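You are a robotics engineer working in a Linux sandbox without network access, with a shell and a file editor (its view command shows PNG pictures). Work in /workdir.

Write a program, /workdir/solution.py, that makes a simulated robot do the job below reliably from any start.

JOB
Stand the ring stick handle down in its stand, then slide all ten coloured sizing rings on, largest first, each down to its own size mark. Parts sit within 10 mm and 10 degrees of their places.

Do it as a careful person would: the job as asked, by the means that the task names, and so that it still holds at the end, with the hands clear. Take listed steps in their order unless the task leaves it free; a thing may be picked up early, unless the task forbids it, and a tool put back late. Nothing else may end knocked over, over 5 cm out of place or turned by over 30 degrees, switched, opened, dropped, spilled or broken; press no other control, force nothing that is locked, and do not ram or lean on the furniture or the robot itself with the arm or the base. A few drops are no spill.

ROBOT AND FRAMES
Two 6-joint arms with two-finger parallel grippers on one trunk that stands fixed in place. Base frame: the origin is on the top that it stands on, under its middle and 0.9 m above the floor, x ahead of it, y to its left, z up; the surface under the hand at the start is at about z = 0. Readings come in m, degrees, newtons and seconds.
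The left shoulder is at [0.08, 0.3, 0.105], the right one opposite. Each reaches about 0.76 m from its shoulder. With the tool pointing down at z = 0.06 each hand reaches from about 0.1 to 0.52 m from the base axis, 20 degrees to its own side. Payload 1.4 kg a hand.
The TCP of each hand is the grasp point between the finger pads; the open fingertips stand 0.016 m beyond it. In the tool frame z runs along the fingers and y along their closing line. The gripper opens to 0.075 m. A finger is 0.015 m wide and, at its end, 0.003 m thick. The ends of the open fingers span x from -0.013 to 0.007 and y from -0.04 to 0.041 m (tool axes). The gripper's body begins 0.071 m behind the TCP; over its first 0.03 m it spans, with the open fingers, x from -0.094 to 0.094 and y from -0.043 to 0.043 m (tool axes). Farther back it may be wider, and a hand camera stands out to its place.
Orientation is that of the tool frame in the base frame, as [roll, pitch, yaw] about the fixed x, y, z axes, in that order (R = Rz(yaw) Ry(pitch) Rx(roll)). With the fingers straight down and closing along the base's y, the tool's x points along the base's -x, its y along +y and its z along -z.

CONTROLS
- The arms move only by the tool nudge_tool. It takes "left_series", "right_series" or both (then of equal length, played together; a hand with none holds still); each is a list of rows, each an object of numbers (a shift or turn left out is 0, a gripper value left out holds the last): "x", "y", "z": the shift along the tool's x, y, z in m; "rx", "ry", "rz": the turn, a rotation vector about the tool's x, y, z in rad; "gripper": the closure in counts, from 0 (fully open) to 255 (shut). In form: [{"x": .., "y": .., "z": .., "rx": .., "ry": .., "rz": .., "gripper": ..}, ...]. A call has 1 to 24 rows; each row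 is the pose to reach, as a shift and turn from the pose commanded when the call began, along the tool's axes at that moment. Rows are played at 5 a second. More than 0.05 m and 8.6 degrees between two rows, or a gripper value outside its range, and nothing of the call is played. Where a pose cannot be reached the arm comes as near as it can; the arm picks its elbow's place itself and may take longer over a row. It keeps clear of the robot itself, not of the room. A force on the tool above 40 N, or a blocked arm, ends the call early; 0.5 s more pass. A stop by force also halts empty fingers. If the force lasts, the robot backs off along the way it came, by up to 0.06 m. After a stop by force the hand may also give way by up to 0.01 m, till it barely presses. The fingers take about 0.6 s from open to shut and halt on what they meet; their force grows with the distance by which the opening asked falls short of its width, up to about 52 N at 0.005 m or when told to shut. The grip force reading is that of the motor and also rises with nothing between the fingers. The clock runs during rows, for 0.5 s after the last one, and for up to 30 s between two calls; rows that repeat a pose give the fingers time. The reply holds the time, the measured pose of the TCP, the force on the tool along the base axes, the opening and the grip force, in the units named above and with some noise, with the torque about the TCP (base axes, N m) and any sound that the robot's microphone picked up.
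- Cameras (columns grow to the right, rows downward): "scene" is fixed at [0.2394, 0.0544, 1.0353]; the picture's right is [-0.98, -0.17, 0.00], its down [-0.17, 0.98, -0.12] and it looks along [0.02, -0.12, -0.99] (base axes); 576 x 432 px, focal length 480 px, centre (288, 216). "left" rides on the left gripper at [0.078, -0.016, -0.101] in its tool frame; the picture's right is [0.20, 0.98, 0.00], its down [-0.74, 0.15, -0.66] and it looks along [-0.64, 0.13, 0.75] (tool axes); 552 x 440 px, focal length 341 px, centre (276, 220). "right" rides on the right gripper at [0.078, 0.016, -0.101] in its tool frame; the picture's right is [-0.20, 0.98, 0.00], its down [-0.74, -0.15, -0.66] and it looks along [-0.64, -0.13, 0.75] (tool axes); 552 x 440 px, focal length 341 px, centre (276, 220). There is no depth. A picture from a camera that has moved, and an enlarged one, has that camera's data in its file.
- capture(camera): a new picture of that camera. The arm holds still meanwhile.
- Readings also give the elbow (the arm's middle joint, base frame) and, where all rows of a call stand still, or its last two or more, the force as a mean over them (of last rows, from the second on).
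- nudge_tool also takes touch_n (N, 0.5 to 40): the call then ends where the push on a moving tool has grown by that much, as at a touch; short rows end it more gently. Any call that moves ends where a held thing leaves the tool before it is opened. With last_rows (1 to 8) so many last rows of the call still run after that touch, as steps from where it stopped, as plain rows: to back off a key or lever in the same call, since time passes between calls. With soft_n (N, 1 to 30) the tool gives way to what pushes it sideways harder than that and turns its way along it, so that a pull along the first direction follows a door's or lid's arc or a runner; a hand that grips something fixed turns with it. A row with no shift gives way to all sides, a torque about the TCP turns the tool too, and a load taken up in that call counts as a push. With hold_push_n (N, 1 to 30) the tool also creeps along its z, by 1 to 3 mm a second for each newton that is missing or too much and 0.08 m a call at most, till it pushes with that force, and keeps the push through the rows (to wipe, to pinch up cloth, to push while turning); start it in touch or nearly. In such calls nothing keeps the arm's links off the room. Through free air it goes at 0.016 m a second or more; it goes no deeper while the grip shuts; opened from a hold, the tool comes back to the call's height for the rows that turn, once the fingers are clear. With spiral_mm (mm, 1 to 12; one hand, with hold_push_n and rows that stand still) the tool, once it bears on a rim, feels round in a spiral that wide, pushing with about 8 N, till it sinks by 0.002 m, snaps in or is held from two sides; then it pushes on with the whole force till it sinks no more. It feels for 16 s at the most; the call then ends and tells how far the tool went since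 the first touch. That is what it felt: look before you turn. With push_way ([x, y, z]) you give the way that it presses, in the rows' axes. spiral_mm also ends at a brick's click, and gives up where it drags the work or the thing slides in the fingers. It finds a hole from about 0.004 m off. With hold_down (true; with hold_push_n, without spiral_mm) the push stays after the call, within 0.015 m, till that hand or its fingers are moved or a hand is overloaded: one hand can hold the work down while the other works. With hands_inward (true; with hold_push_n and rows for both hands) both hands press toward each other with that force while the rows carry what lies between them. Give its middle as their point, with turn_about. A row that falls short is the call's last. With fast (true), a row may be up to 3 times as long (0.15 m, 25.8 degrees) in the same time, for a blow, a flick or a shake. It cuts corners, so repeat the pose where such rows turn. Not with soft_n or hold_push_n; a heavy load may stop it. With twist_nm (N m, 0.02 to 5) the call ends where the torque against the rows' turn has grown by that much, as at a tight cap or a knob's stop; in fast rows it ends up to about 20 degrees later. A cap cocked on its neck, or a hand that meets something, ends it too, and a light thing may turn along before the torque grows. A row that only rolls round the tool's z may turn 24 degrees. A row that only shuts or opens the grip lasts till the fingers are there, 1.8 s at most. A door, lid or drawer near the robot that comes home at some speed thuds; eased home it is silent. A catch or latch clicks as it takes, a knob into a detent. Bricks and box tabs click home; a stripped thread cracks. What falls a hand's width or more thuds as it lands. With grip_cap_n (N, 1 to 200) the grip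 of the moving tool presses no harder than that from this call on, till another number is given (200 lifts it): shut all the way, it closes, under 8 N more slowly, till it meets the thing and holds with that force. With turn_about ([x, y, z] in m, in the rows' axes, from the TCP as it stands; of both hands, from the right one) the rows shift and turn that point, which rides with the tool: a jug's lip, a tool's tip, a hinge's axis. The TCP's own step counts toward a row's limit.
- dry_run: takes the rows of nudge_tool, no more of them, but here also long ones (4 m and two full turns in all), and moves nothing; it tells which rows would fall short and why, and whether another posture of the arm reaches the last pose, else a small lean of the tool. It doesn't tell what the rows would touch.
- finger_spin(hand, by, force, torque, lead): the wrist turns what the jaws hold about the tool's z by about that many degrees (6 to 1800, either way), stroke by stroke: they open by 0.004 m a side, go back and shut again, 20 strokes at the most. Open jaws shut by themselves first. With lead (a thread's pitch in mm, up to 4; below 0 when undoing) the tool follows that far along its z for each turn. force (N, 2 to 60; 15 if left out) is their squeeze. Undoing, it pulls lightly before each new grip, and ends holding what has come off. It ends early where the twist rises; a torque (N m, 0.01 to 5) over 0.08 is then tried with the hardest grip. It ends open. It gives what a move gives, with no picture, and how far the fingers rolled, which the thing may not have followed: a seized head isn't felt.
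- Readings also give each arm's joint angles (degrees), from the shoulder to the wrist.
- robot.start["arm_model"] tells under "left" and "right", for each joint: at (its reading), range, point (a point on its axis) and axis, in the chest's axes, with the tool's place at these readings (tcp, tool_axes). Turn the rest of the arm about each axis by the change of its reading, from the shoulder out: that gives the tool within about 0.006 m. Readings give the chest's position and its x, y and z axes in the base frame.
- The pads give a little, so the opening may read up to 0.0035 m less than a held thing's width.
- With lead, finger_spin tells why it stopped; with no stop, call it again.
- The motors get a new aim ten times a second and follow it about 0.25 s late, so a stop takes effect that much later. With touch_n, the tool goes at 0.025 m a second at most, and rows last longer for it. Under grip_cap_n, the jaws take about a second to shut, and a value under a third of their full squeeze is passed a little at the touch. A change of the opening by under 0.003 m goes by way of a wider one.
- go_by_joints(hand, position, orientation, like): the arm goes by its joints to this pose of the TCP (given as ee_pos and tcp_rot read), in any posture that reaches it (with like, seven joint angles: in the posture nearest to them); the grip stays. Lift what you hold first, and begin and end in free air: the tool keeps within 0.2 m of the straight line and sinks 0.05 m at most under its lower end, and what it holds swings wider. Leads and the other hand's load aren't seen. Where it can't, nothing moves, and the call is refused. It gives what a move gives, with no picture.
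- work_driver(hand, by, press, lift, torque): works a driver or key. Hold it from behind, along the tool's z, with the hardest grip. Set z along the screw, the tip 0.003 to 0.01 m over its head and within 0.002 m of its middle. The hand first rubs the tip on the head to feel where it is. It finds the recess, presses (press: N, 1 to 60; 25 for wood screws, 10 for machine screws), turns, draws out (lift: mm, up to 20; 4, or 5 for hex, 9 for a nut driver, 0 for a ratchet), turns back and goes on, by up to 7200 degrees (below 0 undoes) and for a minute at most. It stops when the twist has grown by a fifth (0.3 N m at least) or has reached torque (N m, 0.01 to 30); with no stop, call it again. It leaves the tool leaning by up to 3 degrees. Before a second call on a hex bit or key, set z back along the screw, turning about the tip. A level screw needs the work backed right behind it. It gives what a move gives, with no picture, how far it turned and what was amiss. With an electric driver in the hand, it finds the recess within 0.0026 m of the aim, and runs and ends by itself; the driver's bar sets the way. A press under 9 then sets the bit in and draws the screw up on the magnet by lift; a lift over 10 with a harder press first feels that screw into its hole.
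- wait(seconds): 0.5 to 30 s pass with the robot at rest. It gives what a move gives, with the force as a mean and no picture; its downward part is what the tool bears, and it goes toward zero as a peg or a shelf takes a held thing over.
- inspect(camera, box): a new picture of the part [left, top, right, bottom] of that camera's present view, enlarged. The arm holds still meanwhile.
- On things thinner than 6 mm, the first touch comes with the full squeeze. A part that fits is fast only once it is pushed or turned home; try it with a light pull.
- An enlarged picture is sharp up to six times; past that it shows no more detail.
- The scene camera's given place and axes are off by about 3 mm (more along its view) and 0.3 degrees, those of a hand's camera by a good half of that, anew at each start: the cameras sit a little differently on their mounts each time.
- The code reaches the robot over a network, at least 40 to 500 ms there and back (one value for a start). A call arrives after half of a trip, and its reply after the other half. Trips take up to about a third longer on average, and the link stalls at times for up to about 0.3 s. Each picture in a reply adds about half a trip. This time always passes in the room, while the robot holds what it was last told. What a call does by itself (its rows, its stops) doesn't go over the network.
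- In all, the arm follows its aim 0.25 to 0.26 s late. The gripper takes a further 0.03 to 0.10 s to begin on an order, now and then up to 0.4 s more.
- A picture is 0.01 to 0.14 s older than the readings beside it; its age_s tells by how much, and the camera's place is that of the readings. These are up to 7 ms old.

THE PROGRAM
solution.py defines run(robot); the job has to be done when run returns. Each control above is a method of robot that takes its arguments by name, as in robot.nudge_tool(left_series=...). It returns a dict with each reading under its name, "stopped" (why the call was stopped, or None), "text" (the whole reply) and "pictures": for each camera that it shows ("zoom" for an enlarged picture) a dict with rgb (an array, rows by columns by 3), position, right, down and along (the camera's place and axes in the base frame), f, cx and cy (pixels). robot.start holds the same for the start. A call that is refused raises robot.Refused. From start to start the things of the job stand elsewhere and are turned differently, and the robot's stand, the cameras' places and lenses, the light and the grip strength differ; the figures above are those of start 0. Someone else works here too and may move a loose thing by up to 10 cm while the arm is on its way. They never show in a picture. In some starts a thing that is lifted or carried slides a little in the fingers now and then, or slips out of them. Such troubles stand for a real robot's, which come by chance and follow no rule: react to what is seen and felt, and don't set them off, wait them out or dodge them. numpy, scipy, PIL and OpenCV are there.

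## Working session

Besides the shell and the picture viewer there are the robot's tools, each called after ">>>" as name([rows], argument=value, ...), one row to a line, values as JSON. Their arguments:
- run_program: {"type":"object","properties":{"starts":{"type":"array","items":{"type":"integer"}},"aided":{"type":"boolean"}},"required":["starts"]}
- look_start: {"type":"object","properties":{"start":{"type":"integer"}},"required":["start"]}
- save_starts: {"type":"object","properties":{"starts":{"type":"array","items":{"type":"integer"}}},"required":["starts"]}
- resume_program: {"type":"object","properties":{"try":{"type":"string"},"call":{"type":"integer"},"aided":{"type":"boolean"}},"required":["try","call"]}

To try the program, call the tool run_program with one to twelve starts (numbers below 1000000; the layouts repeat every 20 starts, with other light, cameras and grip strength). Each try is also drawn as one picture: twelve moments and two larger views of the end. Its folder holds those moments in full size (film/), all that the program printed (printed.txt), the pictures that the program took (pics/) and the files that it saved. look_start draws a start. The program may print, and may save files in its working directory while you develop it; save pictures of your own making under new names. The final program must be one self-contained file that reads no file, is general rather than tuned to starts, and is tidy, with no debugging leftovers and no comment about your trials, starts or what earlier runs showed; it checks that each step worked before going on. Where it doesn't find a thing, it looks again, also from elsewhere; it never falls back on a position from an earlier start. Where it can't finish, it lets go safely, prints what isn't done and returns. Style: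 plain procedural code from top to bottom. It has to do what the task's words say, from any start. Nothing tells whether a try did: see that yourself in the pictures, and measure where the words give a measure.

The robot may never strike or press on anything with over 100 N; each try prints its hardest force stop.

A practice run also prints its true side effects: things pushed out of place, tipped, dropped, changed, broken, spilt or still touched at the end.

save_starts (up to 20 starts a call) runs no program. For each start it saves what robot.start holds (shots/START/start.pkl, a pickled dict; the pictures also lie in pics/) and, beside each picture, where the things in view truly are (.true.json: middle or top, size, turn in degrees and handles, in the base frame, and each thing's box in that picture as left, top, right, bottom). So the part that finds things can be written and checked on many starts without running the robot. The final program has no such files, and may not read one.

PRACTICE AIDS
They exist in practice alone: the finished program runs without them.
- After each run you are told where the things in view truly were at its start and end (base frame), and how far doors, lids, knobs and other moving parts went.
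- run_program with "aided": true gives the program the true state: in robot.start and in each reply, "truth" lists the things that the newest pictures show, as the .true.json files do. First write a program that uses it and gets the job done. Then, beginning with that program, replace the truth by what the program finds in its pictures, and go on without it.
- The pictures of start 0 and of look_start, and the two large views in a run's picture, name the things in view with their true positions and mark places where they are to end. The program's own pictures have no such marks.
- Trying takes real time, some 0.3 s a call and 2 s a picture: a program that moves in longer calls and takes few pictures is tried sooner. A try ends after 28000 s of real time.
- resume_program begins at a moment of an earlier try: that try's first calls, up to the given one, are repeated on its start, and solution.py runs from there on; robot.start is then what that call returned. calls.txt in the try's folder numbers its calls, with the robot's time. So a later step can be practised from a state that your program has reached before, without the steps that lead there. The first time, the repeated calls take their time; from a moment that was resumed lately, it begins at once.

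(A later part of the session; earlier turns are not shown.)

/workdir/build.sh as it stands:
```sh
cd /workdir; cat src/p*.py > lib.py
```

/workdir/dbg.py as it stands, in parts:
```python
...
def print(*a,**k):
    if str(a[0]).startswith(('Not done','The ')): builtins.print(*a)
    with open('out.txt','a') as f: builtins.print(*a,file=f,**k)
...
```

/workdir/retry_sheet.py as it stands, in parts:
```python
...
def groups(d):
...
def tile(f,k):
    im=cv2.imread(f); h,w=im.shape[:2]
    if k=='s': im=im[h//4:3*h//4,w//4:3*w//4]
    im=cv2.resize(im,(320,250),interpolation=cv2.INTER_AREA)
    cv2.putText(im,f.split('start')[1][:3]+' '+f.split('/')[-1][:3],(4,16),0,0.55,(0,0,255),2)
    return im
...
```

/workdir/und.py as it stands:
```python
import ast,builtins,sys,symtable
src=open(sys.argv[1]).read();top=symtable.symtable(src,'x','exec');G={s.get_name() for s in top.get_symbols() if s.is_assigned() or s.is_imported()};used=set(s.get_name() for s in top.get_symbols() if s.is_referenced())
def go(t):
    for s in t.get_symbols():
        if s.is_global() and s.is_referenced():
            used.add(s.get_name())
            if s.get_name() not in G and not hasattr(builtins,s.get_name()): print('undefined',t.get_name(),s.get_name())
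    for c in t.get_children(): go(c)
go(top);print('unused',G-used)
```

View /tmp/retry227.png

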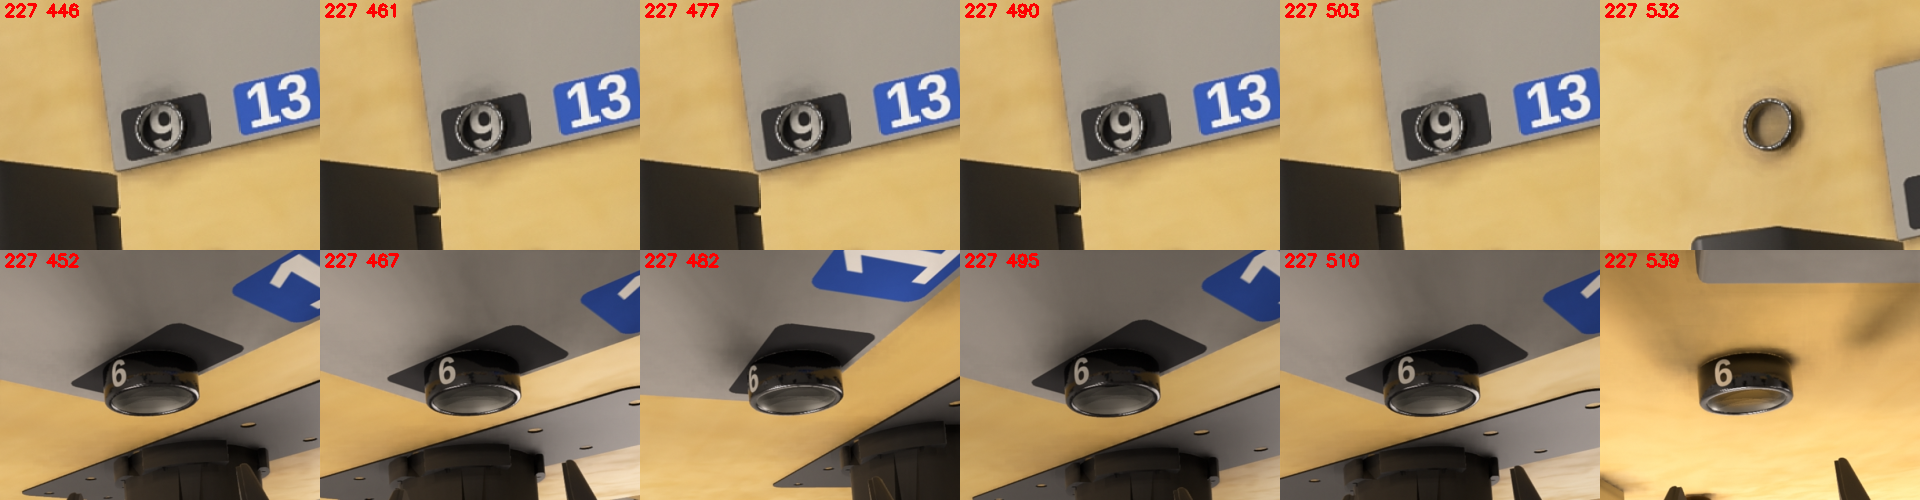

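View /tmp/retry_others.png

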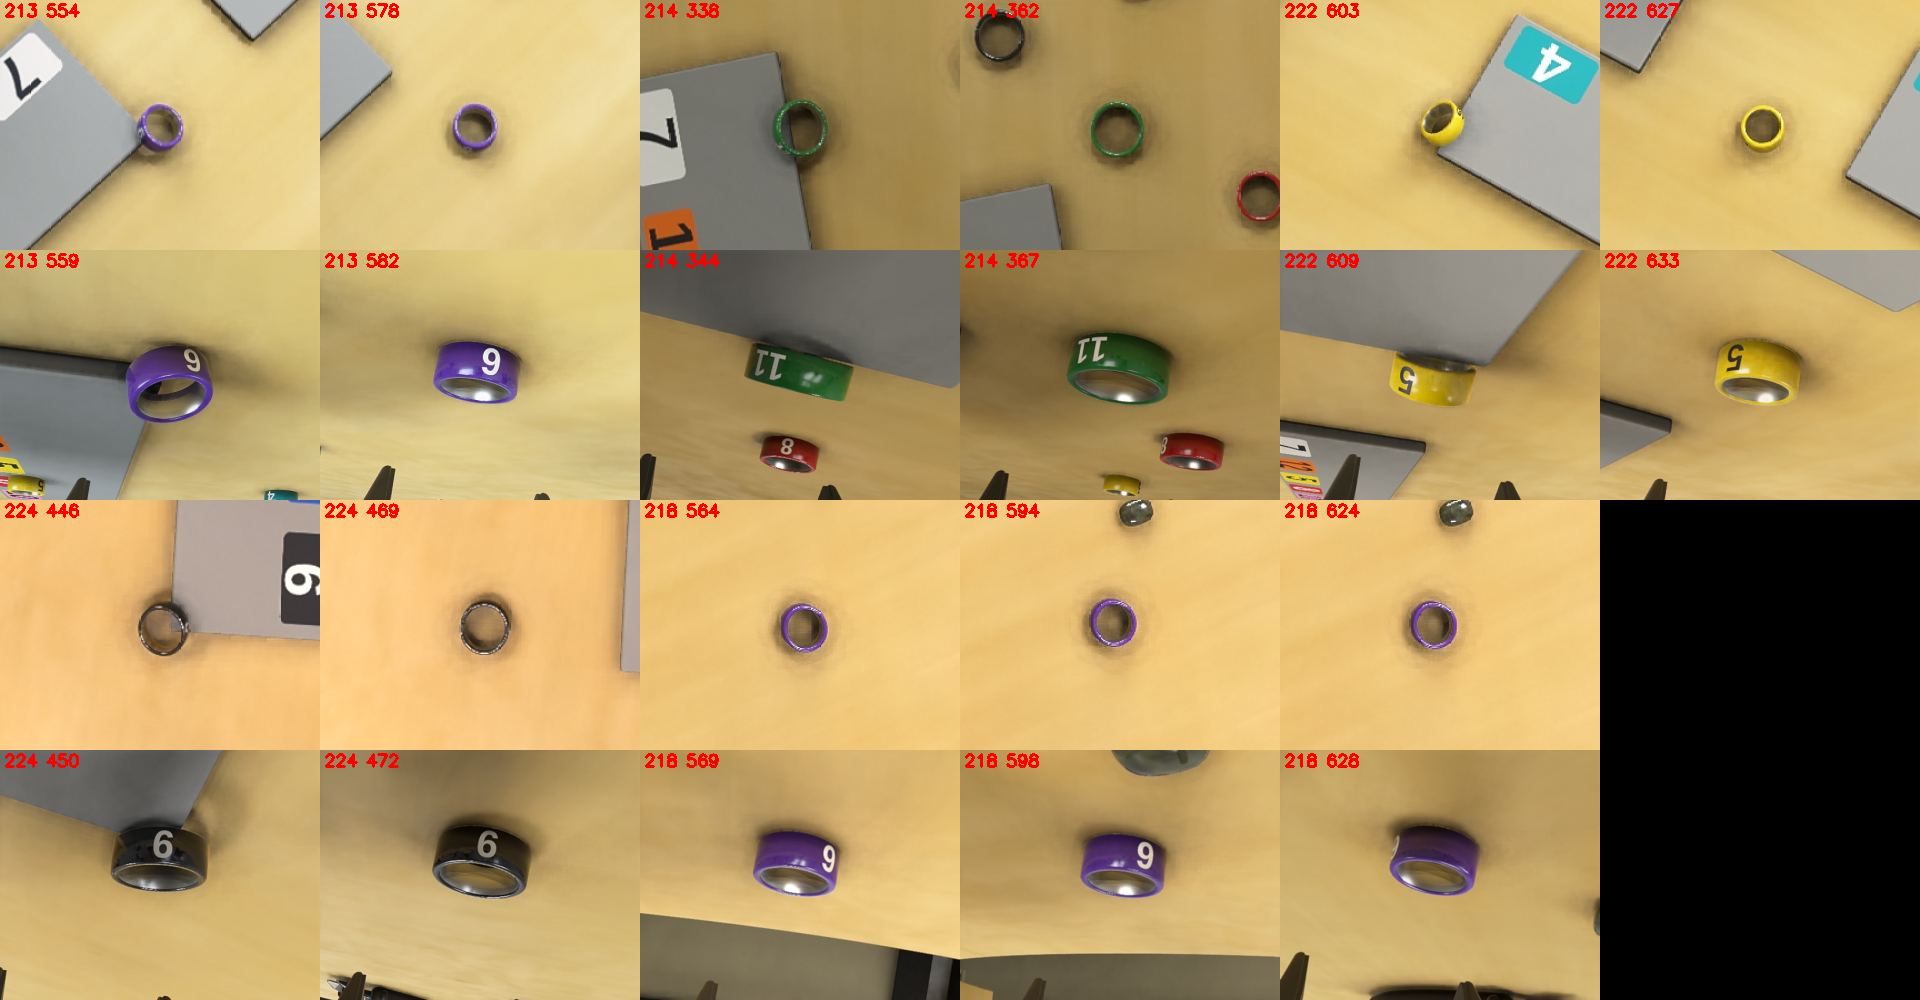

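```bash
cd /workdir && cat fin.sh; echo ---; cat dbg.py | head -230; cat lib.py dbg.py > solution.py
```

```text
cd /workdir; sh build.sh; grep -v '# DEBUG' lib.py > final.py; python3 und.py final.py; python3 unl.py final.py | grep -v nodoc; awk 'length>120{print FNR": "$0}' final.py
---

# ======== development only
import pickle,time,builtins,traceback
np.set_printoptions(precision=3,suppress=True,linewidth=200)
LOG=[];FR=[];TRUTH={};GRIP2=[3]
class Spy:
    def __init__(s,r,n=0):
        s._r=r;s.start=r.start;s.Refused=r.Refused;s.n=n;s.last=r.start;s.note(r.start)
    def note(s,r):
        for t in r.get('truth') or []: TRUTH[t['name']]=t
    def __getattr__(s,k):
        f=getattr(s._r,k)
        def g(**a):
            s.n+=1;r=f(**a);s.note(r)
            if 'left_width' in r: s.last=r
            if r.get('stopped'): print('   STOPPED',s.n,r['stopped'])
            for l in r.get('text','').splitlines():
                if 'out of reach' in l: print('   STOPPED',s.n,l[:200])
                if 'sound' in l or 'heard' in l or 'thud' in l: print('   SOUND',s.n,l[:200])
            return r
        return g
def keep(job,tag,pic=None,**k):
    if pic is not None:
        fn='k%03d_%s.png'%(len(LOG),tag);cv2.imwrite(fn,np.uint8(np.clip(pic['rgb'][...,::-1]*255+.5,0,255)));pic=dict(pic,rgb=None,file=fn)
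    LOG.append(dict(tag=tag,pic=pic,n=job.robot.n,arms=[copy(a) for a in job.arms],truth=dict(TRUTH),stand=job.stand,tip=job.tip,**k))
def save(job): pickle.dump(dict(vars(job),robot={'pictures':{k:dict(p,rgb=p['rgb']*0) for k,p in job.robot.start['pictures'].items()}}),open('job%d.pk'%job.robot.n,'wb'))
def dump(): pickle.dump(FR,open('fr.pk','wb'));pickle.dump(LOG,open('log.pkl','wb'))
def tru(n): return np.array(TRUTH[n if 'stick' in n else n+' sizing ring']['centre'])
def rel(n): return '%s/%s'%(((tru(n)-tru('ring stick')-.145*UP)*1e3).round(),TRUTH[n+' sizing ring'].get('tilt')) if TRUTH else ''
def print(*a,**k):
    if str(a[0]).startswith(('Not done','The ')): builtins.print(*a)
    with open('out.txt','a') as f: builtins.print(*a,file=f,**k)
real_run=run
def run(robot):
    try: real_run(Spy(robot))
    except Exception: builtins.print(''.join(traceback.format_exc().splitlines(True)[-9:]))
    print('cpu',time.process_time());dump()
    if TRUTH: print('END',[round((tru(n)[2]-TIP_HEIGHT+mark_depth(n))*1e3) if n+' sizing ring' in TRUTH else None for n in SIZES])
```

```bash
cd /workdir && sed -n 560,800p final.py
```

```text
    return np.float32(np.clip(gains / gains[0], 0.7, 1.4))


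def beyond_boards(boards, points):
    """How far points lie outside the nearest board; below zero they are over one."""
    gap = np.ones(points.shape[:-1])
    for board in boards:
        over = abs((points - board.middle) @ np.transpose([board.axis, np.cross(UP, board.axis)])) - [0.132, 0.038]
        gap = np.minimum(gap, beyond_box(over))
    return gap


def find_clutter(pic, boards, known):
    """The spots of the bench where something lies other than the boards and the known things."""
    step = 0.004
    rgb, seen = top_view(dict(pic, rgb=cv2.blur(pic["rgb"], (5, 5))), BENCH, BOARD_TOP, step)
    hue, sat, value = to_hsv(rgb)
    # Where the light is glaring, the wood shows pale yellow.
    covered = seen & ((hue < 33) | (hue > 72) | (sat < 0.28) | (sat > 0.72) | (value < 0.45))
    spots = np.pad(np.argwhere(covered) * step + BENCH[::2], ((0, 0), (0, 1)))
    for start, end, radius in known:
        spots = spots[gap_to_segment(spots, start, end) > radius]
    return spots[beyond_boards(boards, spots) > 0.01]


def resting_place(pic, boards, top):
    """Middle of a ring seen from above, which lies on the bench, on a board or across its edge."""
    raised = ramp(beyond_boards(boards, top), 0.011, 0.001) * BOARD_TOP
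    return at_height(pic, top, 2 * RING_HALF + raised) - RING_HALF * UP


def ring_outline(pic, name, centre, axis):
    """A ring's outer outline and the near rim of its bore, as pixels."""
    near = np.sign((pic["position"] - centre) @ axis) * RING_HALF * axis
    skin = np.vstack([centre + end + outer_radius(name) * circle(axis) for end in (near, -near)])
    outline = cv2.convexHull(project(pic, skin).astype(np.float32))[:, 0]
    return outline, project(pic, centre + near + (inner_radius(name) + 0.0002) * circle(axis))


def match_ring(pic, name, centre, reach, axis=UP):
    """The pixel within reach of the expected one where the ring's painted shape fits best, and a score."""
    expected = project(pic, centre)
    outline, bore = ring_outline(pic, name, centre, axis)
    half = int(1.2 * abs(outline - expected).max() + 2)
    left, top = np.maximum(expected - reach - half, 0).astype(int)
    right, bottom = np.maximum(expected + reach + half + 2, 0).astype(int)
    crop = pic["rgb"][top:bottom, left:right]
    if min(crop.shape[:2]) < 2 * half + 4:
        return expected, 0.0
    mask = np.zeros((8 * half + 4,) * 2, np.uint8)
    for shape, value in ((outline, 255), (bore, 0)):
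        cv2.fillConvexPoly(mask, np.int32(((shape - expected + half + 0.5) * 4 - 0.5) * 16), value, 8, 4)
    mask = cv2.resize(mask, None, fx=0.25, fy=0.25, interpolation=cv2.INTER_AREA).astype(np.float32) / 255
    like = likeness(to_hsv(np.ascontiguousarray(crop)), name).astype(np.float32)
    scores = cv2.matchTemplate(like, mask / mask.sum() - (1 - mask) / (1 - mask).sum(), cv2.TM_CCORR)
    place, score = peak(scores)
    return place[::-1] + (left + half, top + half), score if score >= scores.max() else 0.0


def match_label(pic, patch, point, reach):
    """The pixel at which a label, cut from the view from above, shows in this picture, and a score."""
    step = 0.001
    box = box_around(point, len(patch) * step / 2 + reach)
    rgb, seen = top_view(pic, box, BOARD_TOP, step)
    scores = cv2.matchTemplate(rgb, patch, cv2.TM_CCOEFF_NORMED)
    whole = cv2.matchTemplate(seen.astype(np.float32), np.ones(patch.shape[:2], np.float32), cv2.TM_CCORR)
    place, score = peak(scores)
    if whole[tuple(np.round(place).astype(int))] < 0.9 * patch[..., 0].size or score < scores.max():
        score = 0.0
    return project(pic, point + [*(place * step - reach), 0]), score


def arc(pic, centre, axis, radius, first, last, count):
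    """Points of a circle between two bearings, in degrees from the side that faces the camera."""
    toward = unit(np.cross(axis, np.cross(pic["position"] - centre, axis)))
    bearings = np.radians(np.linspace(first, last, count))[:, None]
    return centre + radius * (np.cos(bearings) * toward + np.sin(bearings) * np.cross(axis, toward))


def flanks(pic, ends, radii, count):
    """The two straight edges that a cone shows between two points of its axis."""
    axis = unit(ends[1] - ends[0])
    bearing = np.degrees(np.arccos(min(radii[0] / np.linalg.norm(np.cross(pic["position"] - ends[0], axis)), 1)))
    corners = [arc(pic, end, axis, radius, -bearing, bearing, 2) for end, radius in zip(ends, radii)]
    return list(np.linspace(*corners, count, axis=1))


def ring_lines(pic, centre, axis, name):
    """The edges that a ring shows from the side: both flanks, the far rim, the near rim and the bore."""
    axis, radius = axis * np.sign((pic["position"] - centre) @ axis), outer_radius(name)
    near, far = centre + RING_HALF * axis, centre - RING_HALF * axis
    return [*flanks(pic, (centre - 0.0035 * axis, centre + 0.0035 * axis), (radius, radius), 24),
            arc(pic, far, axis, radius - 0.0002, -80, 80, 48), arc(pic, near, axis, radius - 0.0003, 110, 250, 40),
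            arc(pic, near, axis, inner_radius(name) + 0.0001, 0, 355, 64)]


def gripped_ring_lines(pic, centre, axis, name):
    """The edges that a level ring shows past the finger that holds it: both flanks and its lower outline."""
    bottom = centre - RING_HALF * axis
    middle = 180 * ((pic["position"] - bottom) @ axis < 0)
    rim = arc(pic, bottom, axis, outer_radius(name) - 0.0002, middle - 80, middle + 80, 48)
    return [*ring_lines(pic, centre, axis, name)[:2], rim]


def worn_ring_lines(pic, centre, axis, name):
    """The edges that a ring on the stick shows: both flanks and the near side of both rims."""
    rims = [arc(pic, centre + end * axis, axis, outer_radius(name) - 0.0003, -80, 80, 40)
            for end in (-RING_HALF, RING_HALF)]
    return ring_lines(pic, centre, axis, name)[:2] + rims


def tip_lines(pic, tip, axis):
    """The edges that the stick's upper end shows from the side and a little above: flanks, rim and centre hole."""
    depths = np.array([0.001, 0.018])
    return [*flanks(pic, tip - depths[:, None] * axis, stick_radius(depths), 48),
            arc(pic, tip, axis, 0.0051, 95, 265, 32), arc(pic, tip, axis, 0.0025, 0, 349, 32)]


def handle_lines(pic, end, axis, side):
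    """The edges that the handle shows past the finger on one side: its end, a flank and both sides of its collar."""
    places = end - np.array([[0.001], [STICK_LENGTH - COLLAR - 0.002], [STICK_LENGTH - COLLAR + 0.002]]) * axis
    flank = flanks(pic, places[:2], (HANDLE_RADIUS, HANDLE_RADIUS), 64)[side > 0]
    return [flank, *(arc(pic, place, -axis, HANDLE_RADIUS, -55 * side, 85 * side, 48) for place in places)]


def mouth_lines(pic, hole, axis, side):
    """The edges that the top of the stand shows past the finger on one side: its inner and its outer rim."""
    return [arc(pic, hole, axis, HOLE_RADIUS, -35 * side, 105 * side, 48),
            arc(pic, hole, axis, NECK_RADIUS, -25 * side, 115 * side, 72)]


def handle_side_lines(pic, end, axis):
    """The edges that the handle shows from the side: both flanks and the near side of its end."""
    places = end - np.array([[0.002], [0.025]]) * axis
    return [*flanks(pic, places, (HANDLE_RADIUS, HANDLE_RADIUS), 64),
            arc(pic, end, axis, HANDLE_RADIUS - 0.001, -80, 80, 48)]


def neck_lines(pic, hole, axis):
    """The edges that the stand's neck shows from the side and a little above: flanks, far rim and hole."""
    places = hole - np.array([[0.002], [0.02]]) * axis
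    return [*flanks(pic, places, (NECK_RADIUS, NECK_RADIUS), 48),
            arc(pic, hole, axis, NECK_RADIUS - 0.001, 95, 265, 64), arc(pic, hole, axis, HOLE_RADIUS, -100, 100, 48)]


def traced(pic, lines):
    """The pixels of some lines, and the direction across the line at each."""
    pixels = [project(pic, line) for line in lines]
    tangents = np.vstack([np.gradient(each, axis=0) for each in pixels]) + 1e-9
    return np.vstack(pixels), unit(tangents)[:, ::-1] * [1, -1]


def sharp_detail(rgb):
    """The picture without its grain and without soft shading, such as the gloss on steel; colours count double."""
    soft = cv2.GaussianBlur(rgb, (0, 0), 2.5)
    detail = (cv2.GaussianBlur(rgb, (0, 0), 0.8) - soft) / (soft.mean(2, keepdims=True) + 0.15)
    return 2 * detail - detail.mean(2, keepdims=True)


def wall_likeness(rgb, name):
    """How much each pixel of a close-up looks like the wall of the named ring, or like the stick's bare steel."""
    _, sat, value = hsv = to_hsv(rgb)
    if name not in ("white", "steel"):
        return np.float32(likeness(hsv, name))
    slopes = np.linalg.norm(np.dstack(np.gradient(sharp_detail(rgb), axis=(0, 1))), axis=2)
    smooth = ramp(value, 0.12, 0.28) * ramp(slopes, 0.04, 0.015)
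    if name == "white":
        return np.float32(smooth * ramp(sat, 0.42, 0.28))
    gloss = ramp(cv2.dilate(value, np.ones((7, 7))), 0.75, 0.9) * ramp(sat, 0.5, 0.3)
    return np.float32(np.maximum(smooth * ramp(sat, 0.69, 0.55), gloss))


def wall_pixels(pic, name, centre, axis):
    """Pixels spread over the near wall of the named ring, or over the bare steel under the stick's tip."""
    radius, heights = (TIP_RADIUS, (-0.013, -0.002)) if name == "steel" else (outer_radius(name), (-0.003, 0.003))
    return project(pic, np.vstack([arc(pic, centre + height * axis, axis, radius, -55, 55, 14)
                                   for height in np.linspace(*heights, 9)]))


def paint_share(pic, name, centre, axis):
    """How much of the wall of a ring, seen from the side, has the named colour."""
    pixels = wall_pixels(pic, name, centre, axis)
    return map_coordinates(wall_likeness(pic["rgb"], name), pixels.T[::-1], order=1).mean()


def edge_scores(pic, detail, lines, scale, half):
    """For each shift of some lines by up to so many pixels, the share of their length that then lies on edges."""
    window = partial(cv2.getRectSubPix, detail, (2 * half + 7).tolist())
    pixels, normals = traced(pic, lines)
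    crowd = np.exp(-np.minimum(np.square((pixels[:, None] - pixels) / (0.0005 * scale)).sum(2), 30)).sum(1)
    lengths = (1 / crowd).reshape(-1, STRETCH).sum(1)
    steps = np.array([window(tuple(pixel + normal)) - window(tuple(pixel - normal))
                      for pixel, normal in zip(pixels, normals)])
    contrasts = np.linalg.norm(steps.reshape(-1, STRETCH, *steps.shape[1:]).mean(1), axis=-1)
    crests = [contrast / (cv2.dilate(contrast, np.ones((7, 7))) + 0.02) for contrast in contrasts]
    return np.average(crests, 0, lengths)[3:-3, 3:-3], lengths.sum()


def seek_outline(pic, shape, centre, axes, reach, wall=None):
    """The place and the one of these axes that put a shape's lines on edges, and a score.

    The reach is how far to search across the view: one number, or one along the rows and one along the columns.
    Of two places that fit, the one wins whose wall looks as it should and which is nearer to the expected one.
    """
    scale = scale_at(pic, centre)
    shrink = min(4000 / scale, 1)
    shrunk = partial(cv2.resize, dsize=None, fx=shrink, fy=shrink, interpolation=cv2.INTER_AREA)
    small = dict(pic, **{key: shrink * pic[key] for key in ("f", "cx", "cy")})
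    detail, like = sharp_detail(shrunk(pic["rgb"])), wall and shrunk(wall_likeness(pic["rgb"], wall))
    half, tries = np.int32(np.ones(2) * reach * scale * shrink) + 1, []
    straying = np.square(np.mgrid[-half[1]:half[1] + 1, -half[0]:half[0] + 1] / (0.025 * scale * shrink)).sum(0)
    for axis in axes:
        scores, length = edge_scores(small, detail, shape(small, centre, axis), scale * shrink, half)
        merit = scores - straying
        if wall:
            shares = np.mean([cv2.getRectSubPix(like, (2 * half + 1).tolist(), tuple(pixel))
                              for pixel in wall_pixels(small, wall, centre, axis)], 0)
            merit += (1.0 if wall in ("white", "steel") else 0.5) * (shares - 0.8)
        place, best = peak(merit)
        seen = on_plane(small, project(small, centre) + place[::-1] - half, centre, centre - pic["position"])
        tries.append(((best - 0.35) * length, seen, axis, scores[tuple(np.round(place).astype(int))]))
    return max(tries, key=itemgetter(0))[1:]


def fit_outline(pic, shape, centre, axes, reach, lean=0.05, wall=None):
    """The place and axis of a shape whose size is known, and a score."""
    centre, axis, _ = seek_outline(pic, shape, centre, axes, reach, wall)
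    scale = scale_at(pic, centre)
    detail, leans = sharp_detail(pic["rgb"]), lean * np.array(across(axis))

    def placed(unknowns):
        return centre + 0.004 * unknowns[:3], unit(axis + unknowns[3:] @ leans)

    def misfit(unknowns, found, normals, weights):
        off = np.sum((project(pic, np.vstack(shape(pic, *placed(unknowns)))) - found) * normals, 1) * weights
        return np.concatenate([np.sign(off) * np.sqrt(np.log1p(off ** 2)), unknowns])

    unknowns = np.zeros(5)
    for span in np.maximum(np.array([0.0008, 0.0006, 0.0005, 0.0005]) * scale, 4):
        pixels, normals = traced(pic, shape(pic, *placed(unknowns)))
        steps = np.arange(-span, span, 0.25)
```

>>> run_program(starts=[227,228], aided=true)

```text
start 227: the program ran to its end; ended at 1220 s after 676 calls; force stops 0; side effects: none; picture: runs/052_start227/film.png
truly, at the start (base frame, m): ring stick stand middle [0.347, 0.084, 0.03], turned -137.0 degrees; ring stick middle [0.437, -0.086, 0.01], turned 90.0 degrees; black sizing ring middle [0.152, 0.222, 0.01], turned 81.0 degrees; blue sizing ring middle [0.356, 0.2, 0.004], turned -87.0 degrees; purple sizing ring middle [0.379, -0.011, 0.004], turned 15.0 degrees; green sizing ring middle [0.335, 0.31, 0.004], turned -21.0 degrees; teal sizing ring middle [0.318, -0.031, 0.004], turned 157.0 degrees; white sizing ring middle [0.294, 0.176, 0.004], turned -171.0 degrees; orange sizing ring middle [0.268, -0.14, 0.004], turned 118.0 degrees; yellow sizing ring middle [0.349, -0.194, 0.004], turned -83.0 degrees; red sizing ring middle [0.36, -0.284, 0.004], turned -45.0 degrees; pink sizing ring middle [0.248, -0.357, 0.004], turned -118.0 degrees; brass wire spool middle [0.452, 0.32, 0.011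], turned -90.0 degrees; wire nippers handle middle [0.505, 0.226, 0.007], turned to 20.0 degrees (shut 20.0, open 0.0); wrapped bead ring middle [0.405, 0.437, 0.004], turned -90.0 degrees; wire tail middle [0.431, 0.428, 0.0], turned -90.0 degrees
truly, at the end (base frame, m): ring stick stand middle [0.347, 0.084, 0.03], turned -137.0 degrees; ring stick middle [0.347, 0.084, 0.157], turned 168.0 degrees; black sizing ring middle [0.347, 0.085, 0.18], turned -5.0 degrees; blue sizing ring middle [0.347, 0.084, 0.124], turned -110.0 degrees; purple sizing ring middle [0.347, 0.085, 0.22], turned -20.0 degrees; green sizing ring middle [0.347, 0.084, 0.153], turned -50.0 degrees; teal sizing ring middle [0.347, 0.085, 0.248], turned 175.0 degrees; white sizing ring middle [0.347, 0.084, 0.206], turned -170.0 degrees; orange sizing ring middle [0.347, 0.084, 0.138], turned 145.0 degrees; yellow sizing ring middle [0.347, 0.085, 0.235], turned -65.0 degrees; red sizing ring middle [0.347, 0.084, 0.193], turned -20.0 degrees; pink sizing ring middle [0.347, 0.084, 0.165], turned -20.0 degrees; steel bench block middle [0.28, 0.45, 0.01], turned -82.0 degrees; ring size board middle [0.176, -0.215, 0.003], turned -90.0 degrees; wrapped bead ring middle [0.405, 0.437, 0.004], turned -90.0 degrees; polishing cloth middle [0.294, -0.806, 0.009], its own corners [[0.23, -0.756, 0.005], [0.227, -0.838, 0.001], [0.375, -0.871, 0.001], [0.338, -0.721, 0.001]], 67% lying open
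truly, parts that move: wire nippers handle turns from 20 (shut) to 0 (open) degrees: 20 at the start, 20 to 20 on the way, 20 at the end; chain-nose pliers handle turns from 34 (shut) to 0 (open) degrees: 34 at the start, 34 to 34 on the way, 34 at the end

start 228: the program ran to its end; ended at 1315 s after 709 calls; force stops 0; side effects: none; picture: runs/052_start228/film.png
truly, at the start (base frame, m): ring stick stand middle [0.309, 0.027, 0.03], turned 129.0 degrees; ring stick middle [0.437, -0.086, 0.01], turned 90.0 degrees; black sizing ring middle [0.289, 0.127, 0.004], turned 15.0 degrees; blue sizing ring middle [0.201, -0.146, 0.01], turned -67.0 degrees; purple sizing ring middle [0.407, 0.071, 0.004], turned -107.0 degrees; green sizing ring middle [0.409, 0.013, 0.004], turned -109.0 degrees; teal sizing ring middle [0.264, 0.202, 0.004], turned -112.0 degrees; white sizing ring middle [0.19, -0.059, 0.004], turned 123.0 degrees; orange sizing ring middle [0.307, -0.197, 0.004], turned -148.0 degrees; yellow sizing ring middle [0.268, -0.312, 0.004], turned 47.0 degrees; red sizing ring middle [0.373, -0.135, 0.004], turned 22.0 degrees; pink sizing ring middle [0.359, -0.198, 0.004], turned -112.0 degrees; brass wire spool middle [0.452, 0.32, 0.011], turned -90.0 degrees; wire nippers handle middle [0.505, 0.226, 0.007], turned to 20.0 degrees (shut 20.0, open 0.0); wrapped bead ring middle [0.405, 0.437, 0.004], turned -90.0 degrees; wire tail middle [0.431, 0.428, 0.0], turned -90.0 degrees
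truly, at the end (base frame, m): ring stick stand middle [0.309, 0.027, 0.03], turned 129.0 degrees; ring stick middle [0.309, 0.027, 0.157], turned 18.0 degrees; black sizing ring middle [0.309, 0.027, 0.178], turned -5.0 degrees; blue sizing ring middle [0.309, 0.027, 0.126], turned -35.0 degrees; purple sizing ring middle [0.309, 0.027, 0.22], turned -110.0 degrees; green sizing ring middle [0.309, 0.027, 0.151], turned -110.0 degrees; teal sizing ring middle [0.309, 0.027, 0.248], turned -126.0 degrees; white sizing ring middle [0.309, 0.027, 0.207], turned 145.0 degrees; orange sizing ring middle [0.309, 0.027, 0.138], turned -125.0 degrees; yellow sizing ring middle [0.309, 0.027, 0.234], turned 70.0 degrees; red sizing ring middle [0.309, 0.027, 0.192], turned 40.0 degrees; pink sizing ring middle [0.309, 0.027, 0.165], turned -125.0 degrees; rawhide mallet middle [0.213, 0.641, 0.019], turned 86.0 degrees; steel bench block middle [0.28, 0.45, 0.01], turned -82.0 degrees; ring size board middle [0.176, -0.215, 0.003], turned -90.0 degrees; polishing cloth middle [0.294, -0.806, 0.009], its own corners [[0.23, -0.756, 0.005], [0.227, -0.838, 0.001], [0.375, -0.871, 0.001], [0.338, -0.721, 0.001]], 67% lying open
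truly, parts that move: wire nippers handle turns from 20 (shut) to 0 (open) degrees: 20 at the start, 20 to 20 on the way, 20 at the end; chain-nose pliers handle turns from 34 (shut) to 0 (open) degrees: 34 at the start, 34 to 34 on the way, 34 at the end
```

```bash
cd /workdir && cp final_050.py solution.py; grep -n -A8 -i "black" runs/052_start227/out.txt | cut -c1-200 | sed -n 1,50p; echo ======; grep -v -E "^ *(calib|seen)" runs/052_start228/out.txt | cut -c1-200 | sed -n 1,50p; sed -n 800,815p final.py; sed -n 450,462p runs/051_start227/calls.txt
```

```text
6:survey 25 2 {'blue': 0.87, 'orange': 0.83, 'green': 0.75, 'pink': 0.89, 'black': 0.47, 'red': 0.74, 'white': 0.96, 'purple': 0.81, 'yellow': 0.87, 'teal': 0.85, 'stand': 1.0, 'stick': 0.97}
7-   anchor [ 0.   -0.01 -0.01 -0.    0.   -0.  ] [-0.02 -0.1  -0.19 -0.01 -0.12 -0.08]
8-   anchor [-0.09 -0.    0.    0.   -0.01  0.  ] [-0.12 -0.13 -0.15  0.08 -0.16 -0.11]
9-cal
10-[7 4 5 4 0 8 7 2 8 3 5 1 4 4 4 7 2 1 1 0 4 0 1 2 1 6 2 5]
11-[-0.197 -0.098 -1.013 -0.393 -0.053 -0.565 -0.012  0.011 -0.026 -0.262  0.    -0.001 -0.002 -0.001  0.256 -0.124 -0.028  0.033 -0.005]
12-[-0.344 -0.185 -0.499  1.113 -1.51  -0.987 -0.033 -0.051 -0.02   0.811 -0.     0.007  0.001  0.001 -0.634  0.108  0.121 -0.373 -0.195]
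13-[-0.002 -0.001 -0.005 -0.121 -0.11  -0.112]
14:survey 165 2 {'blue': 0.87, 'orange': 0.83, 'green': 0.74, 'pink': 0.89, 'black': 0.46, 'red': 0.74, 'white': 0.96, 'purple': 0.81, 'yellow': 0.87, 'teal': 0.85, 'stand': 1.0, 'stick': 0.97}
15-== stick 167 left 32 [ 47.  58.  45.  54. 113.  42.] True
16-   collar 171 0.76 [-0.895 -1.43  -2.952]
17-      line_up [1.3]
18-   anchor [-0.02  0.03 -0.02  0.01 -0.02 -0.11] [-0.02 -0.04 -0.15 -0.01 -0.07 -0.11]
19-   handle 184 [0.72 0.56] [-1.5 -2.  -9.5] 1.1 [2.2 1.2 0. ] [0.089, 0.381] 0.079
20-   neck [0.85 0.55] [-1.8 -3.  24.2] [-2.5 -3.2 21.4] 0.4 [0.089, 0.381]
21-   handle 187 [0.76 0.59] [ 0.6 -0.2  2.7] 0.4 [2.8 1.3 0. ] [0.082, 0.373] 0.077
22-   neck [0.88 0.64] [ 0.2 -1.4 14.2] [ 0.5 -0.8 16.9] 0.19 [0.082, 0.373]
--
127:ring black 0.47 [-0.062  0.033  0.   ]
128:== black 379 right 45 46 [ 71.  43.  66.  47.  48. -62.] 49 [-0.  0.  0.]
129-   hover 0 0.56 [ 2.3 -2.2  0.8] 12.0 paint 0.9
130-         tap [ 0.    0.    0.   -0.   -0.48  0.  ] [ 0.    0.    0.    0.   -2.27  0.  ] [-0.07 -0.02  0.    0.01 -0.21  0.  ]
131-         tap [ 0.    0.    0.   -0.   -0.43  0.  ] [ 0.    0.    0.    0.   -2.55  0.  ] [-0.04 -0.02  0.01  0.01 -0.39  0.  ]
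132-      line_up [1.7 1.5 0.8]
133-   touch [ 0.3  0.5 -2.5]
134-   width -0.0004
135-   set down [0.2   0.3   0.004] 9.0
136-   anchor [ 0.    0.03 -0.03  0.04  0.    0.  ] [-0.1  -0.25 -0.05 -0.04 -0.12  0.06]
--
138:ring black 0.46 [-1.329 -2.593  0.   ]
139:== black 404 right 45 29 [ 73.  51.  57.  29.  66. -26.] 49 [0. 0. 0.]
140-   hover 0 0.71 [3.2 4.1 0.5] 2.0 paint 0.71
141-         tap [ 0.   -0.    0.    0.32 -0.13  0.  ] [ 0.    0.    0.    1.98 -1.39  0.  ] [-0.09 -0.03  0.01  0.22 -0.11  0.  ]
142-      line_up [5.1 1.3 0.7]
143-   touch [-0.1  0.8 -1.4]
144-   width -0.0007
145-   anchor [ 0.02  0.   -0.   -0.   -0.01  0.  ] [-0.07 -0.28 -0.1  -0.   -0.1   0.03]
146-   held 0.63 [1.5 0.3 0.9] 1.6 paint 0.74
147-   sight 424 [0.63 0.69 0.88 0.66] [-5.8 -1.4  7.9] true [-6. -1.  8.]/3 tip [ 4.  -2.5 -2.1] discord 1.0
======
   anchor [ 0.06  0.   -0.   -0.    0.02 -0.01] [0. 0. 0. 0. 0. 0.]
   anchor [0. 0. 0. 0. 0. 0.] [0. 0. 0. 0. 0. 0.]
   anchor [ 0.06  0.   -0.   -0.   -0.07 -0.01] [-0.01 -0.02 -0.02  0.   -0.16  0.03]
   anchor [ 0.02  0.   -0.   -0.   -0.01  0.  ] [-0.03  0.01  0.02 -0.02 -0.08  0.  ]
tint [1.    0.964 0.978]
survey 25 2 {'blue': 0.73, 'orange': 0.8, 'green': 0.68, 'pink': 0.9, 'black': 0.73, 'red': 0.7, 'white': 0.95, 'purple': 0.8, 'yellow': 0.87, 'teal': 0.83, 'stand': 1.0, 'stick': 0.92}
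   anchor [-0.03  0.02  0.01 -0.02 -0.16 -0.09] [ 0.09 -0.17 -0.02 -0.06 -0.24  0.05]
   anchor [ 0.2  -0.03  0.02  0.05 -0.08  0.02] [ 0.12 -0.08 -0.18 -0.01 -0.12 -0.03]
cal
[6 0 5 2 8 2 7 4 7 4 5 2 4 0 4 7 1 3 5 1 2 5 0 2 8 2 1 1]
[-0.12  -0.564 -1.585 -3.833 -0.236 -0.768  0.054  0.117 -0.143  2.275 -0.    -0.017 -0.004  0.003  0.488 -0.15  -0.157 -0.299 -0.219]
[ 0.501  0.809 -1.919  3.224  1.401  0.119 -0.027  0.04  -0.05   0.917  0.     0.01  -0.001 -0.005 -0.191 -0.875 -0.102 -0.117 -0.341]
[-0.     0.003  0.002 -0.015 -0.145 -0.022]
survey 165 2 {'blue': 0.74, 'orange': 0.8, 'green': 0.69, 'pink': 0.9, 'black': 0.73, 'red': 0.69, 'white': 0.94, 'purple': 0.8, 'yellow': 0.87, 'teal': 0.83, 'stand': 1.0, 'stick': 0.92}
== stick 167 right 32 [ 31.  27.  98.  27. 106.  28.] True
   collar 171 0.77 [ 0.076  3.487 -1.295]
         tap [-0.   -0.    0.    0.29  0.19 -0.  ] [0.   0.   0.   1.89 1.51 0.  ] [-0.1   0.01 -0.02  0.18 -0.    0.  ]
      line_up [4.1 1.4 0.9]
   anchor [-0.02 -0.01 -0.    0.   -0.   -0.  ] [ 0.11 -0.06 -0.12 -0.08 -0.04  0.06]
   handle 186 [0.79 0.51] [0.7 0.6 0.4] 0.8 [ 4.  -3.6  0. ] [0.093, 0.384] 0.091
   neck [0.92 0.82] [-2.8  5.1 30.1] [-2.   4.7 34.3] 0.02 [0.093, 0.384]
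   handle 189 [0.79 0.48] [-0.6  0.3 -3.1] 0.0 [ 3.4 -2.8  0. ] [0.076, 0.368] 0.075
   neck [0.92 0.84] [-0.   3.2 17.8] [-0.1  3.4 17.1] 0.16 [0.076, 0.368]
         tap [-0.   -0.    0.    0.14  0.25  0.  ] [0.   0.   0.   1.43 1.79 0.  ] [ 0.06 -0.01 -0.04  0.44  0.    0.09]
         tap [-0.   -0.    0.   -0.26  0.23 -0.  ] [ 0.    0.    0.   -1.72  2.32  0.  ] [-0.04  0.02 -0.04  0.17  0.   -0.09]
         tap [-0.   -0.    0.   -0.37  0.23 -0.  ] [ 0.    0.    0.   -2.83  2.85  0.  ] [ 0.1  -0.01  0.01 -1.09 -0.   -0.  ]
         tap [-0.   -0.    0.    0.66  0.36  0.06] [0.   0.   0.   2.28 3.74 1.26] [ 0.05  0.04 -0.04  0.57  0.1   0.11]
         tap [-0.   -0.    0.    0.1   0.38  0.  ] [0.   0.   0.   1.02 4.17 0.  ] [-0.06 -0.03  0.01  0.11  0.2  -0.1 ]
         tap [-0.   -0.    0.   -0.    0.19 -0.  ] [0.   0.   0.   0.   3.97 0.  ] [ 0.08 -0.02 -0.03 -0.01  0.19  0.1 ]
      line_up [3.7 0.9 1.4 1.8 2.9 1.2 0.6 0.2]
   handle 199 [0.79 0.61] [-0.5  0.1 -1.8] 0.1 [ 4.4 -3.2  0. ] [0.065, 0.356] 0.064
   neck [0.74 0.76] [-1.   0.1  6.2] [-0.9  0.1  6.5] 0.05 [0.065, 0.356]
         tap [-0.   -0.    0.   -0.07  0.32 -0.  ] [ 0.    0.    0.   -1.24  1.99  0.  ] [ 0.05 -0.04 -0.   -0.59 -0.01  0.1 ]
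         tap [-0.   -0.    0.    0.46  0.44  0.  ] [0.   0.   0.   2.21 2.97 0.  ] [-0.02  0.04 -0.01  0.48 -0.   -0.19]
         tap [-0.   -0.    0.    0.    0.43 -0.  ] [0.  0.  0.  0.  3.8 0. ] [ 0.01 -0.   -0.   -0.    0.11  0.  ]
         tap [-0.   -0.    0.    0.    0.33  0.  ] [0.   0.   0.   0.   4.03 0.  ] [-0.03  0.02 -0.07  0.01  0.3  -0.  ]
         tap [-0.   -0.    0.    0.1   0.06  0.  ] [0.   0.   0.   1.28 3.39 0.  ] [ 0.02  0.01  0.   -0.    0.01  0.  ]
         tap [-0.  -0.   0.   0.1  0.   0. ] [0.   0.   0.   1.63 0.   0.  ] [ 0.01 -0.03 -0.03  0.29 -0.02  0.  ]
         tap [-0.   -0.    0.   -0.15  0.06 -0.  ] [ 0.    0.    0.   -0.68  3.66  0.  ] [ 0.04 -0.02  0.01 -0.29  0.09 -0.  ]
         tap [-0.   -0.    0.    0.1   0.07  0.  ] [0.   0.   0.   1.34 3.64 0.  ] [ 0.03 -0.02  0.05  0.04  0.1   0.09]
      line_up [1.1 2.2 1.4 1.  0.4 0.4 0.7 0.5 0.2]
   handle 209 [0.78 0.56] [-0.4  0.1 -2. ] 0.0 [ 3.4 -3.1  0. ] [0.063, 0.355] 0.063
   neck [0.73 0.76] [ 0.7 -0.7  5.3] [ 0.7 -0.7  5.4] 0.07 [0.064, 0.355]
         tap [ 0.    0.    0.    0.14 -0.1   0.  ] [ 0.    0.    0.    1.73 -1.42  0.  ] [-0.01  0.   -0.03  0.08 -0.   -0.09]
         tap [ 0.    0.    0.    0.11 -0.1   0.  ] [ 0.    0.    0.    1.74 -1.76  0.  ] [-0.    0.05 -0.12  0.47  0.01  0.01]
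         tap [ 0.    0.    0.   -0.23 -0.12 -0.  ] [ 0.    0.    0.   -0.67 -2.17  0.  ] [-0.07 -0.   -0.    0.14 -0.23 -0.01]
         tap [-0.   -0.    0.   -0.35  0.08 -0.  ] [ 0.    0.    0.   -1.72  3.62  0.  ] [ 0.02 -0.04  0.01 -0.32  0.12  0.01]
      line_up [0.7 0.6 1.  1.6 0.2]
   handle 215 [0.78 0.54] [-1.3  0.1 -6.2] 0.3 [ 4.2 -2.8  0. ] [0.064, 0.356] 0.06
   neck [0.75 0.76] [-1.2 -1.3  5. ] [-0.7 -1.2  6.4] 0.33 [0.064, 0.356]
        steps = np.arange(-span, span, 0.25)
        samples = np.float32(pixels[:, None] + steps[:, None] * normals[:, None])
        shades = cv2.remap(detail, samples, None, cv2.INTER_CUBIC).reshape(-1, STRETCH, len(steps), 3).mean(1)
        contrast, steps = np.linalg.norm(shades[:, 8:] - shades[:, :-8], axis=2), steps[4:-4]
        nearest = np.repeat(steps[np.argmax(contrast * (1 - 0.7 * (steps / span) ** 2), 1)], STRETCH)
        sure = np.repeat(ramp(contrast.max(1), 0.008, 0.035), STRETCH)
        unknowns = least_squares(misfit, unknowns, args=(pixels + nearest[:, None] * normals, normals, 5 * sure / span),
                                 max_nfev=8).x
    centre, axis = placed(unknowns)
    return centre, axis, seek_outline(pic, shape, centre, [axis], 0)[2]


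def halfway_in_depth(pic, seen, expected):
    """A size in a picture tells the distance only roughly, so it is met halfway by the expected one."""
    return on_plane(pic, project(pic, seen), (seen + expected) / 2, pic["along"])

450 751.7 s nudge_tool
451 753.2 s nudge_tool
452 753.6 s dry_run
453 758.6 s nudge_tool
454 763.5 s nudge_tool
455 764.3 s go_by_joints
456 764.4 s inspect
457 764.7 s inspect
458 765.8 s dry_run
459 770.2 s nudge_tool
460 774.7 s nudge_tool
461 779.1 s nudge_tool
462 783.4 s nudge_tool
```

```bash
cd /workdir && grep -v -E "^ *(tap|anchor|line_up)" runs/052_start228/out.txt | cut -c1-170 | sed -n 8,62p; python3 - <<'E'
import sys; sys.path.insert(0,'/workdir')
from retry_sheet import *
G=groups('runs/051_start228')
ims=[]
g=G[0]; idx=[i for i,(k,f) in enumerate(g) if k=='P'][0]
for g in [G[0][idx:],G[1],G[2],G[3]]:
    for k,f in g:
        if k!='s': ims.append(tile(f,k))
print(len(ims))
ims=[cv2.resize(i,(240,188),interpolation=cv2.INTER_AREA) for i in ims]
while len(ims)%8: ims.append(ims[0]*0)
cv2.imwrite('/tmp/s228.png',np.vstack([np.hstack(ims[i:i+8]) for i in range(0,len(ims),8)]))
E
```

```text
survey 165 2 {'blue': 0.74, 'orange': 0.8, 'green': 0.69, 'pink': 0.9, 'black': 0.73, 'red': 0.69, 'white': 0.94, 'purple': 0.8, 'yellow': 0.87, 'teal': 0.83, 'stand': 1.
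== stick 167 right 32 [ 31.  27.  98.  27. 106.  28.] True
   collar 171 0.77 [ 0.076  3.487 -1.295]
   handle 186 [0.79 0.51] [0.7 0.6 0.4] 0.8 [ 4.  -3.6  0. ] [0.093, 0.384] 0.091
   neck [0.92 0.82] [-2.8  5.1 30.1] [-2.   4.7 34.3] 0.02 [0.093, 0.384]
   handle 189 [0.79 0.48] [-0.6  0.3 -3.1] 0.0 [ 3.4 -2.8  0. ] [0.076, 0.368] 0.075
   neck [0.92 0.84] [-0.   3.2 17.8] [-0.1  3.4 17.1] 0.16 [0.076, 0.368]
   handle 199 [0.79 0.61] [-0.5  0.1 -1.8] 0.1 [ 4.4 -3.2  0. ] [0.065, 0.356] 0.064
   neck [0.74 0.76] [-1.   0.1  6.2] [-0.9  0.1  6.5] 0.05 [0.065, 0.356]
   handle 209 [0.78 0.56] [-0.4  0.1 -2. ] 0.0 [ 3.4 -3.1  0. ] [0.063, 0.355] 0.063
   neck [0.73 0.76] [ 0.7 -0.7  5.3] [ 0.7 -0.7  5.4] 0.07 [0.064, 0.355]
   handle 215 [0.78 0.54] [-1.3  0.1 -6.2] 0.3 [ 4.2 -2.8  0. ] [0.064, 0.356] 0.06
   neck [0.75 0.76] [-1.2 -1.3  5. ] [-0.7 -1.2  6.4] 0.33 [0.064, 0.356]
   handle 220 [0.79 0.56] [-1.4  0.2 -5.9] 0.0 [ 4.1 -3.3  0. ] [0.065, 0.357] 0.061
   neck [0.74 0.77] [ 0.2 -0.3  6.1] [ 0.4 -0.2  6.8] 0.16 [0.065, 0.357]
   sink 0.017 [-1.903  8.784 -0.762]
   handle 228 [0.8  0.56] [ 0.1 -1.  -4.1] 0.7 [ 3.6 -3.3  0. ] [0.087, 0.378] 0.085
   neck [0.92 0.65] [-0.3  2.6 29. ] [-0.4  2.6 28.7] 0.04 [0.087, 0.378]
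   handle 231 [0.79 0.57] [-1.1  0.4 -5.5] 0.2 [ 3.5 -3.   0. ] [0.07, 0.362] 0.067
   neck [0.79 0.61] [ 0.2  1.2 12. ] [ 0.3  1.3 11.9] 0.19 [0.07, 0.362]
   handle 238 [0.79 0.59] [-0.6  0.3 -1.9] 0.2 [ 4.  -2.6  0. ] [0.062, 0.354] 0.062
   neck [0.76 0.57] [0.8 0.3 3.5] [0.9 0.4 3.5] 0.16 [0.062, 0.354]
   handle 250 [0.79 0.61] [-0.6  0.1 -2.2] 0.0 [ 3.9 -3.2  0. ] [0.062, 0.354] 0.062
   neck [0.72 0.55] [-0.3 -0.4  3.7] [-0.2 -0.4  4. ] 0.09 [0.062, 0.354]
   sink 0.017 [ -0.276   3.907 -15.478]
   sink 0.026 [ -0.62    4.133 -24.497]
   sink 0.04 [  0.122   4.33  -34.248]
   sink 0.058 [ -1.45    6.388 -47.78 ]
tip 0.9 [ 0.441 -0.024  0.   ]
tip 0.91 [ 0.003 -0.008  0.   ]
ring blue 0.76 [ 0.003 -0.015  0.   ]
== blue 269 left 45 8 [ 70.  16. 115.  -1.  90.   0.] 45 [ 0. -0. -0.]
   hover 0 0.81 [ 1.3 -2.8 -0.4] 1.0 paint 0.93
   touch [-2.7 -0.5 -2. ]
   width -0.0009
   held 0.7 [1.3 0.2 1.2] 1.1 paint 0.92
   sight 290 [0.7  0.78 0.88 0.67] [-4.5 -1.5 13.7] true [-5. -2. 14.]/1 tip [2.3 1.4 0.2] discord -1.7
   held 0.7 [-0.   0.   0.1] 0.2 paint 0.92
   sight 294 [0.7  0.75 0.87 0.69] [ 1.5 -2.  13.6] true [ 1. -2. 13.]/2 tip [2.4 1.4 0.3] discord -1.9
   on [ -2.5   1.8 -13.7]
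   low [-0.6 -0.3 12.9] 180.6 0.0256
   seat 1.52 [3.1] [   0.    0. -176.]/0 2
tip 0.89 [-0.    -0.344  0.   ]
ring orange 0.81 [ 0.015 -0.021  0.   ]
== orange 312 left 45 3 [60. 35. 88.  9. 81. -8.] 45 [ 0. -0. -0.]
   hover 0 0.71 [ 1.8  0.2 -2.3] 2.0 paint 0.92
   touch [-0.4 -0.5 -1.5]
   width -0.0011
   held 0.75 [1.2 0.  0.8] 1.0 paint 0.88
   sight 334 [0.75 0.74 0.82 0.84] [-4.2 -3.5 12. ] true [-5. -4. 13.]/0 tip [2.2 1.4 0.3] discord -0.3
   held 0.75 [-0.1  0.1  0.1] 0.1 paint 0.88
   sight 338 [0.75 0.75 0.85 0.83] [ 0.3 -1.5 13.1] true [-1. -2. 14.]/0 tip [ 2.6  1.5 -0. ] discord -0.3
   on [ -3.1   2.  -11.5]
   low [ 1.4 -1.9 20.4] 167.1 0.0238
   seat 1.49 [1.2] [   0.    0. -164.]/2 2
19
```

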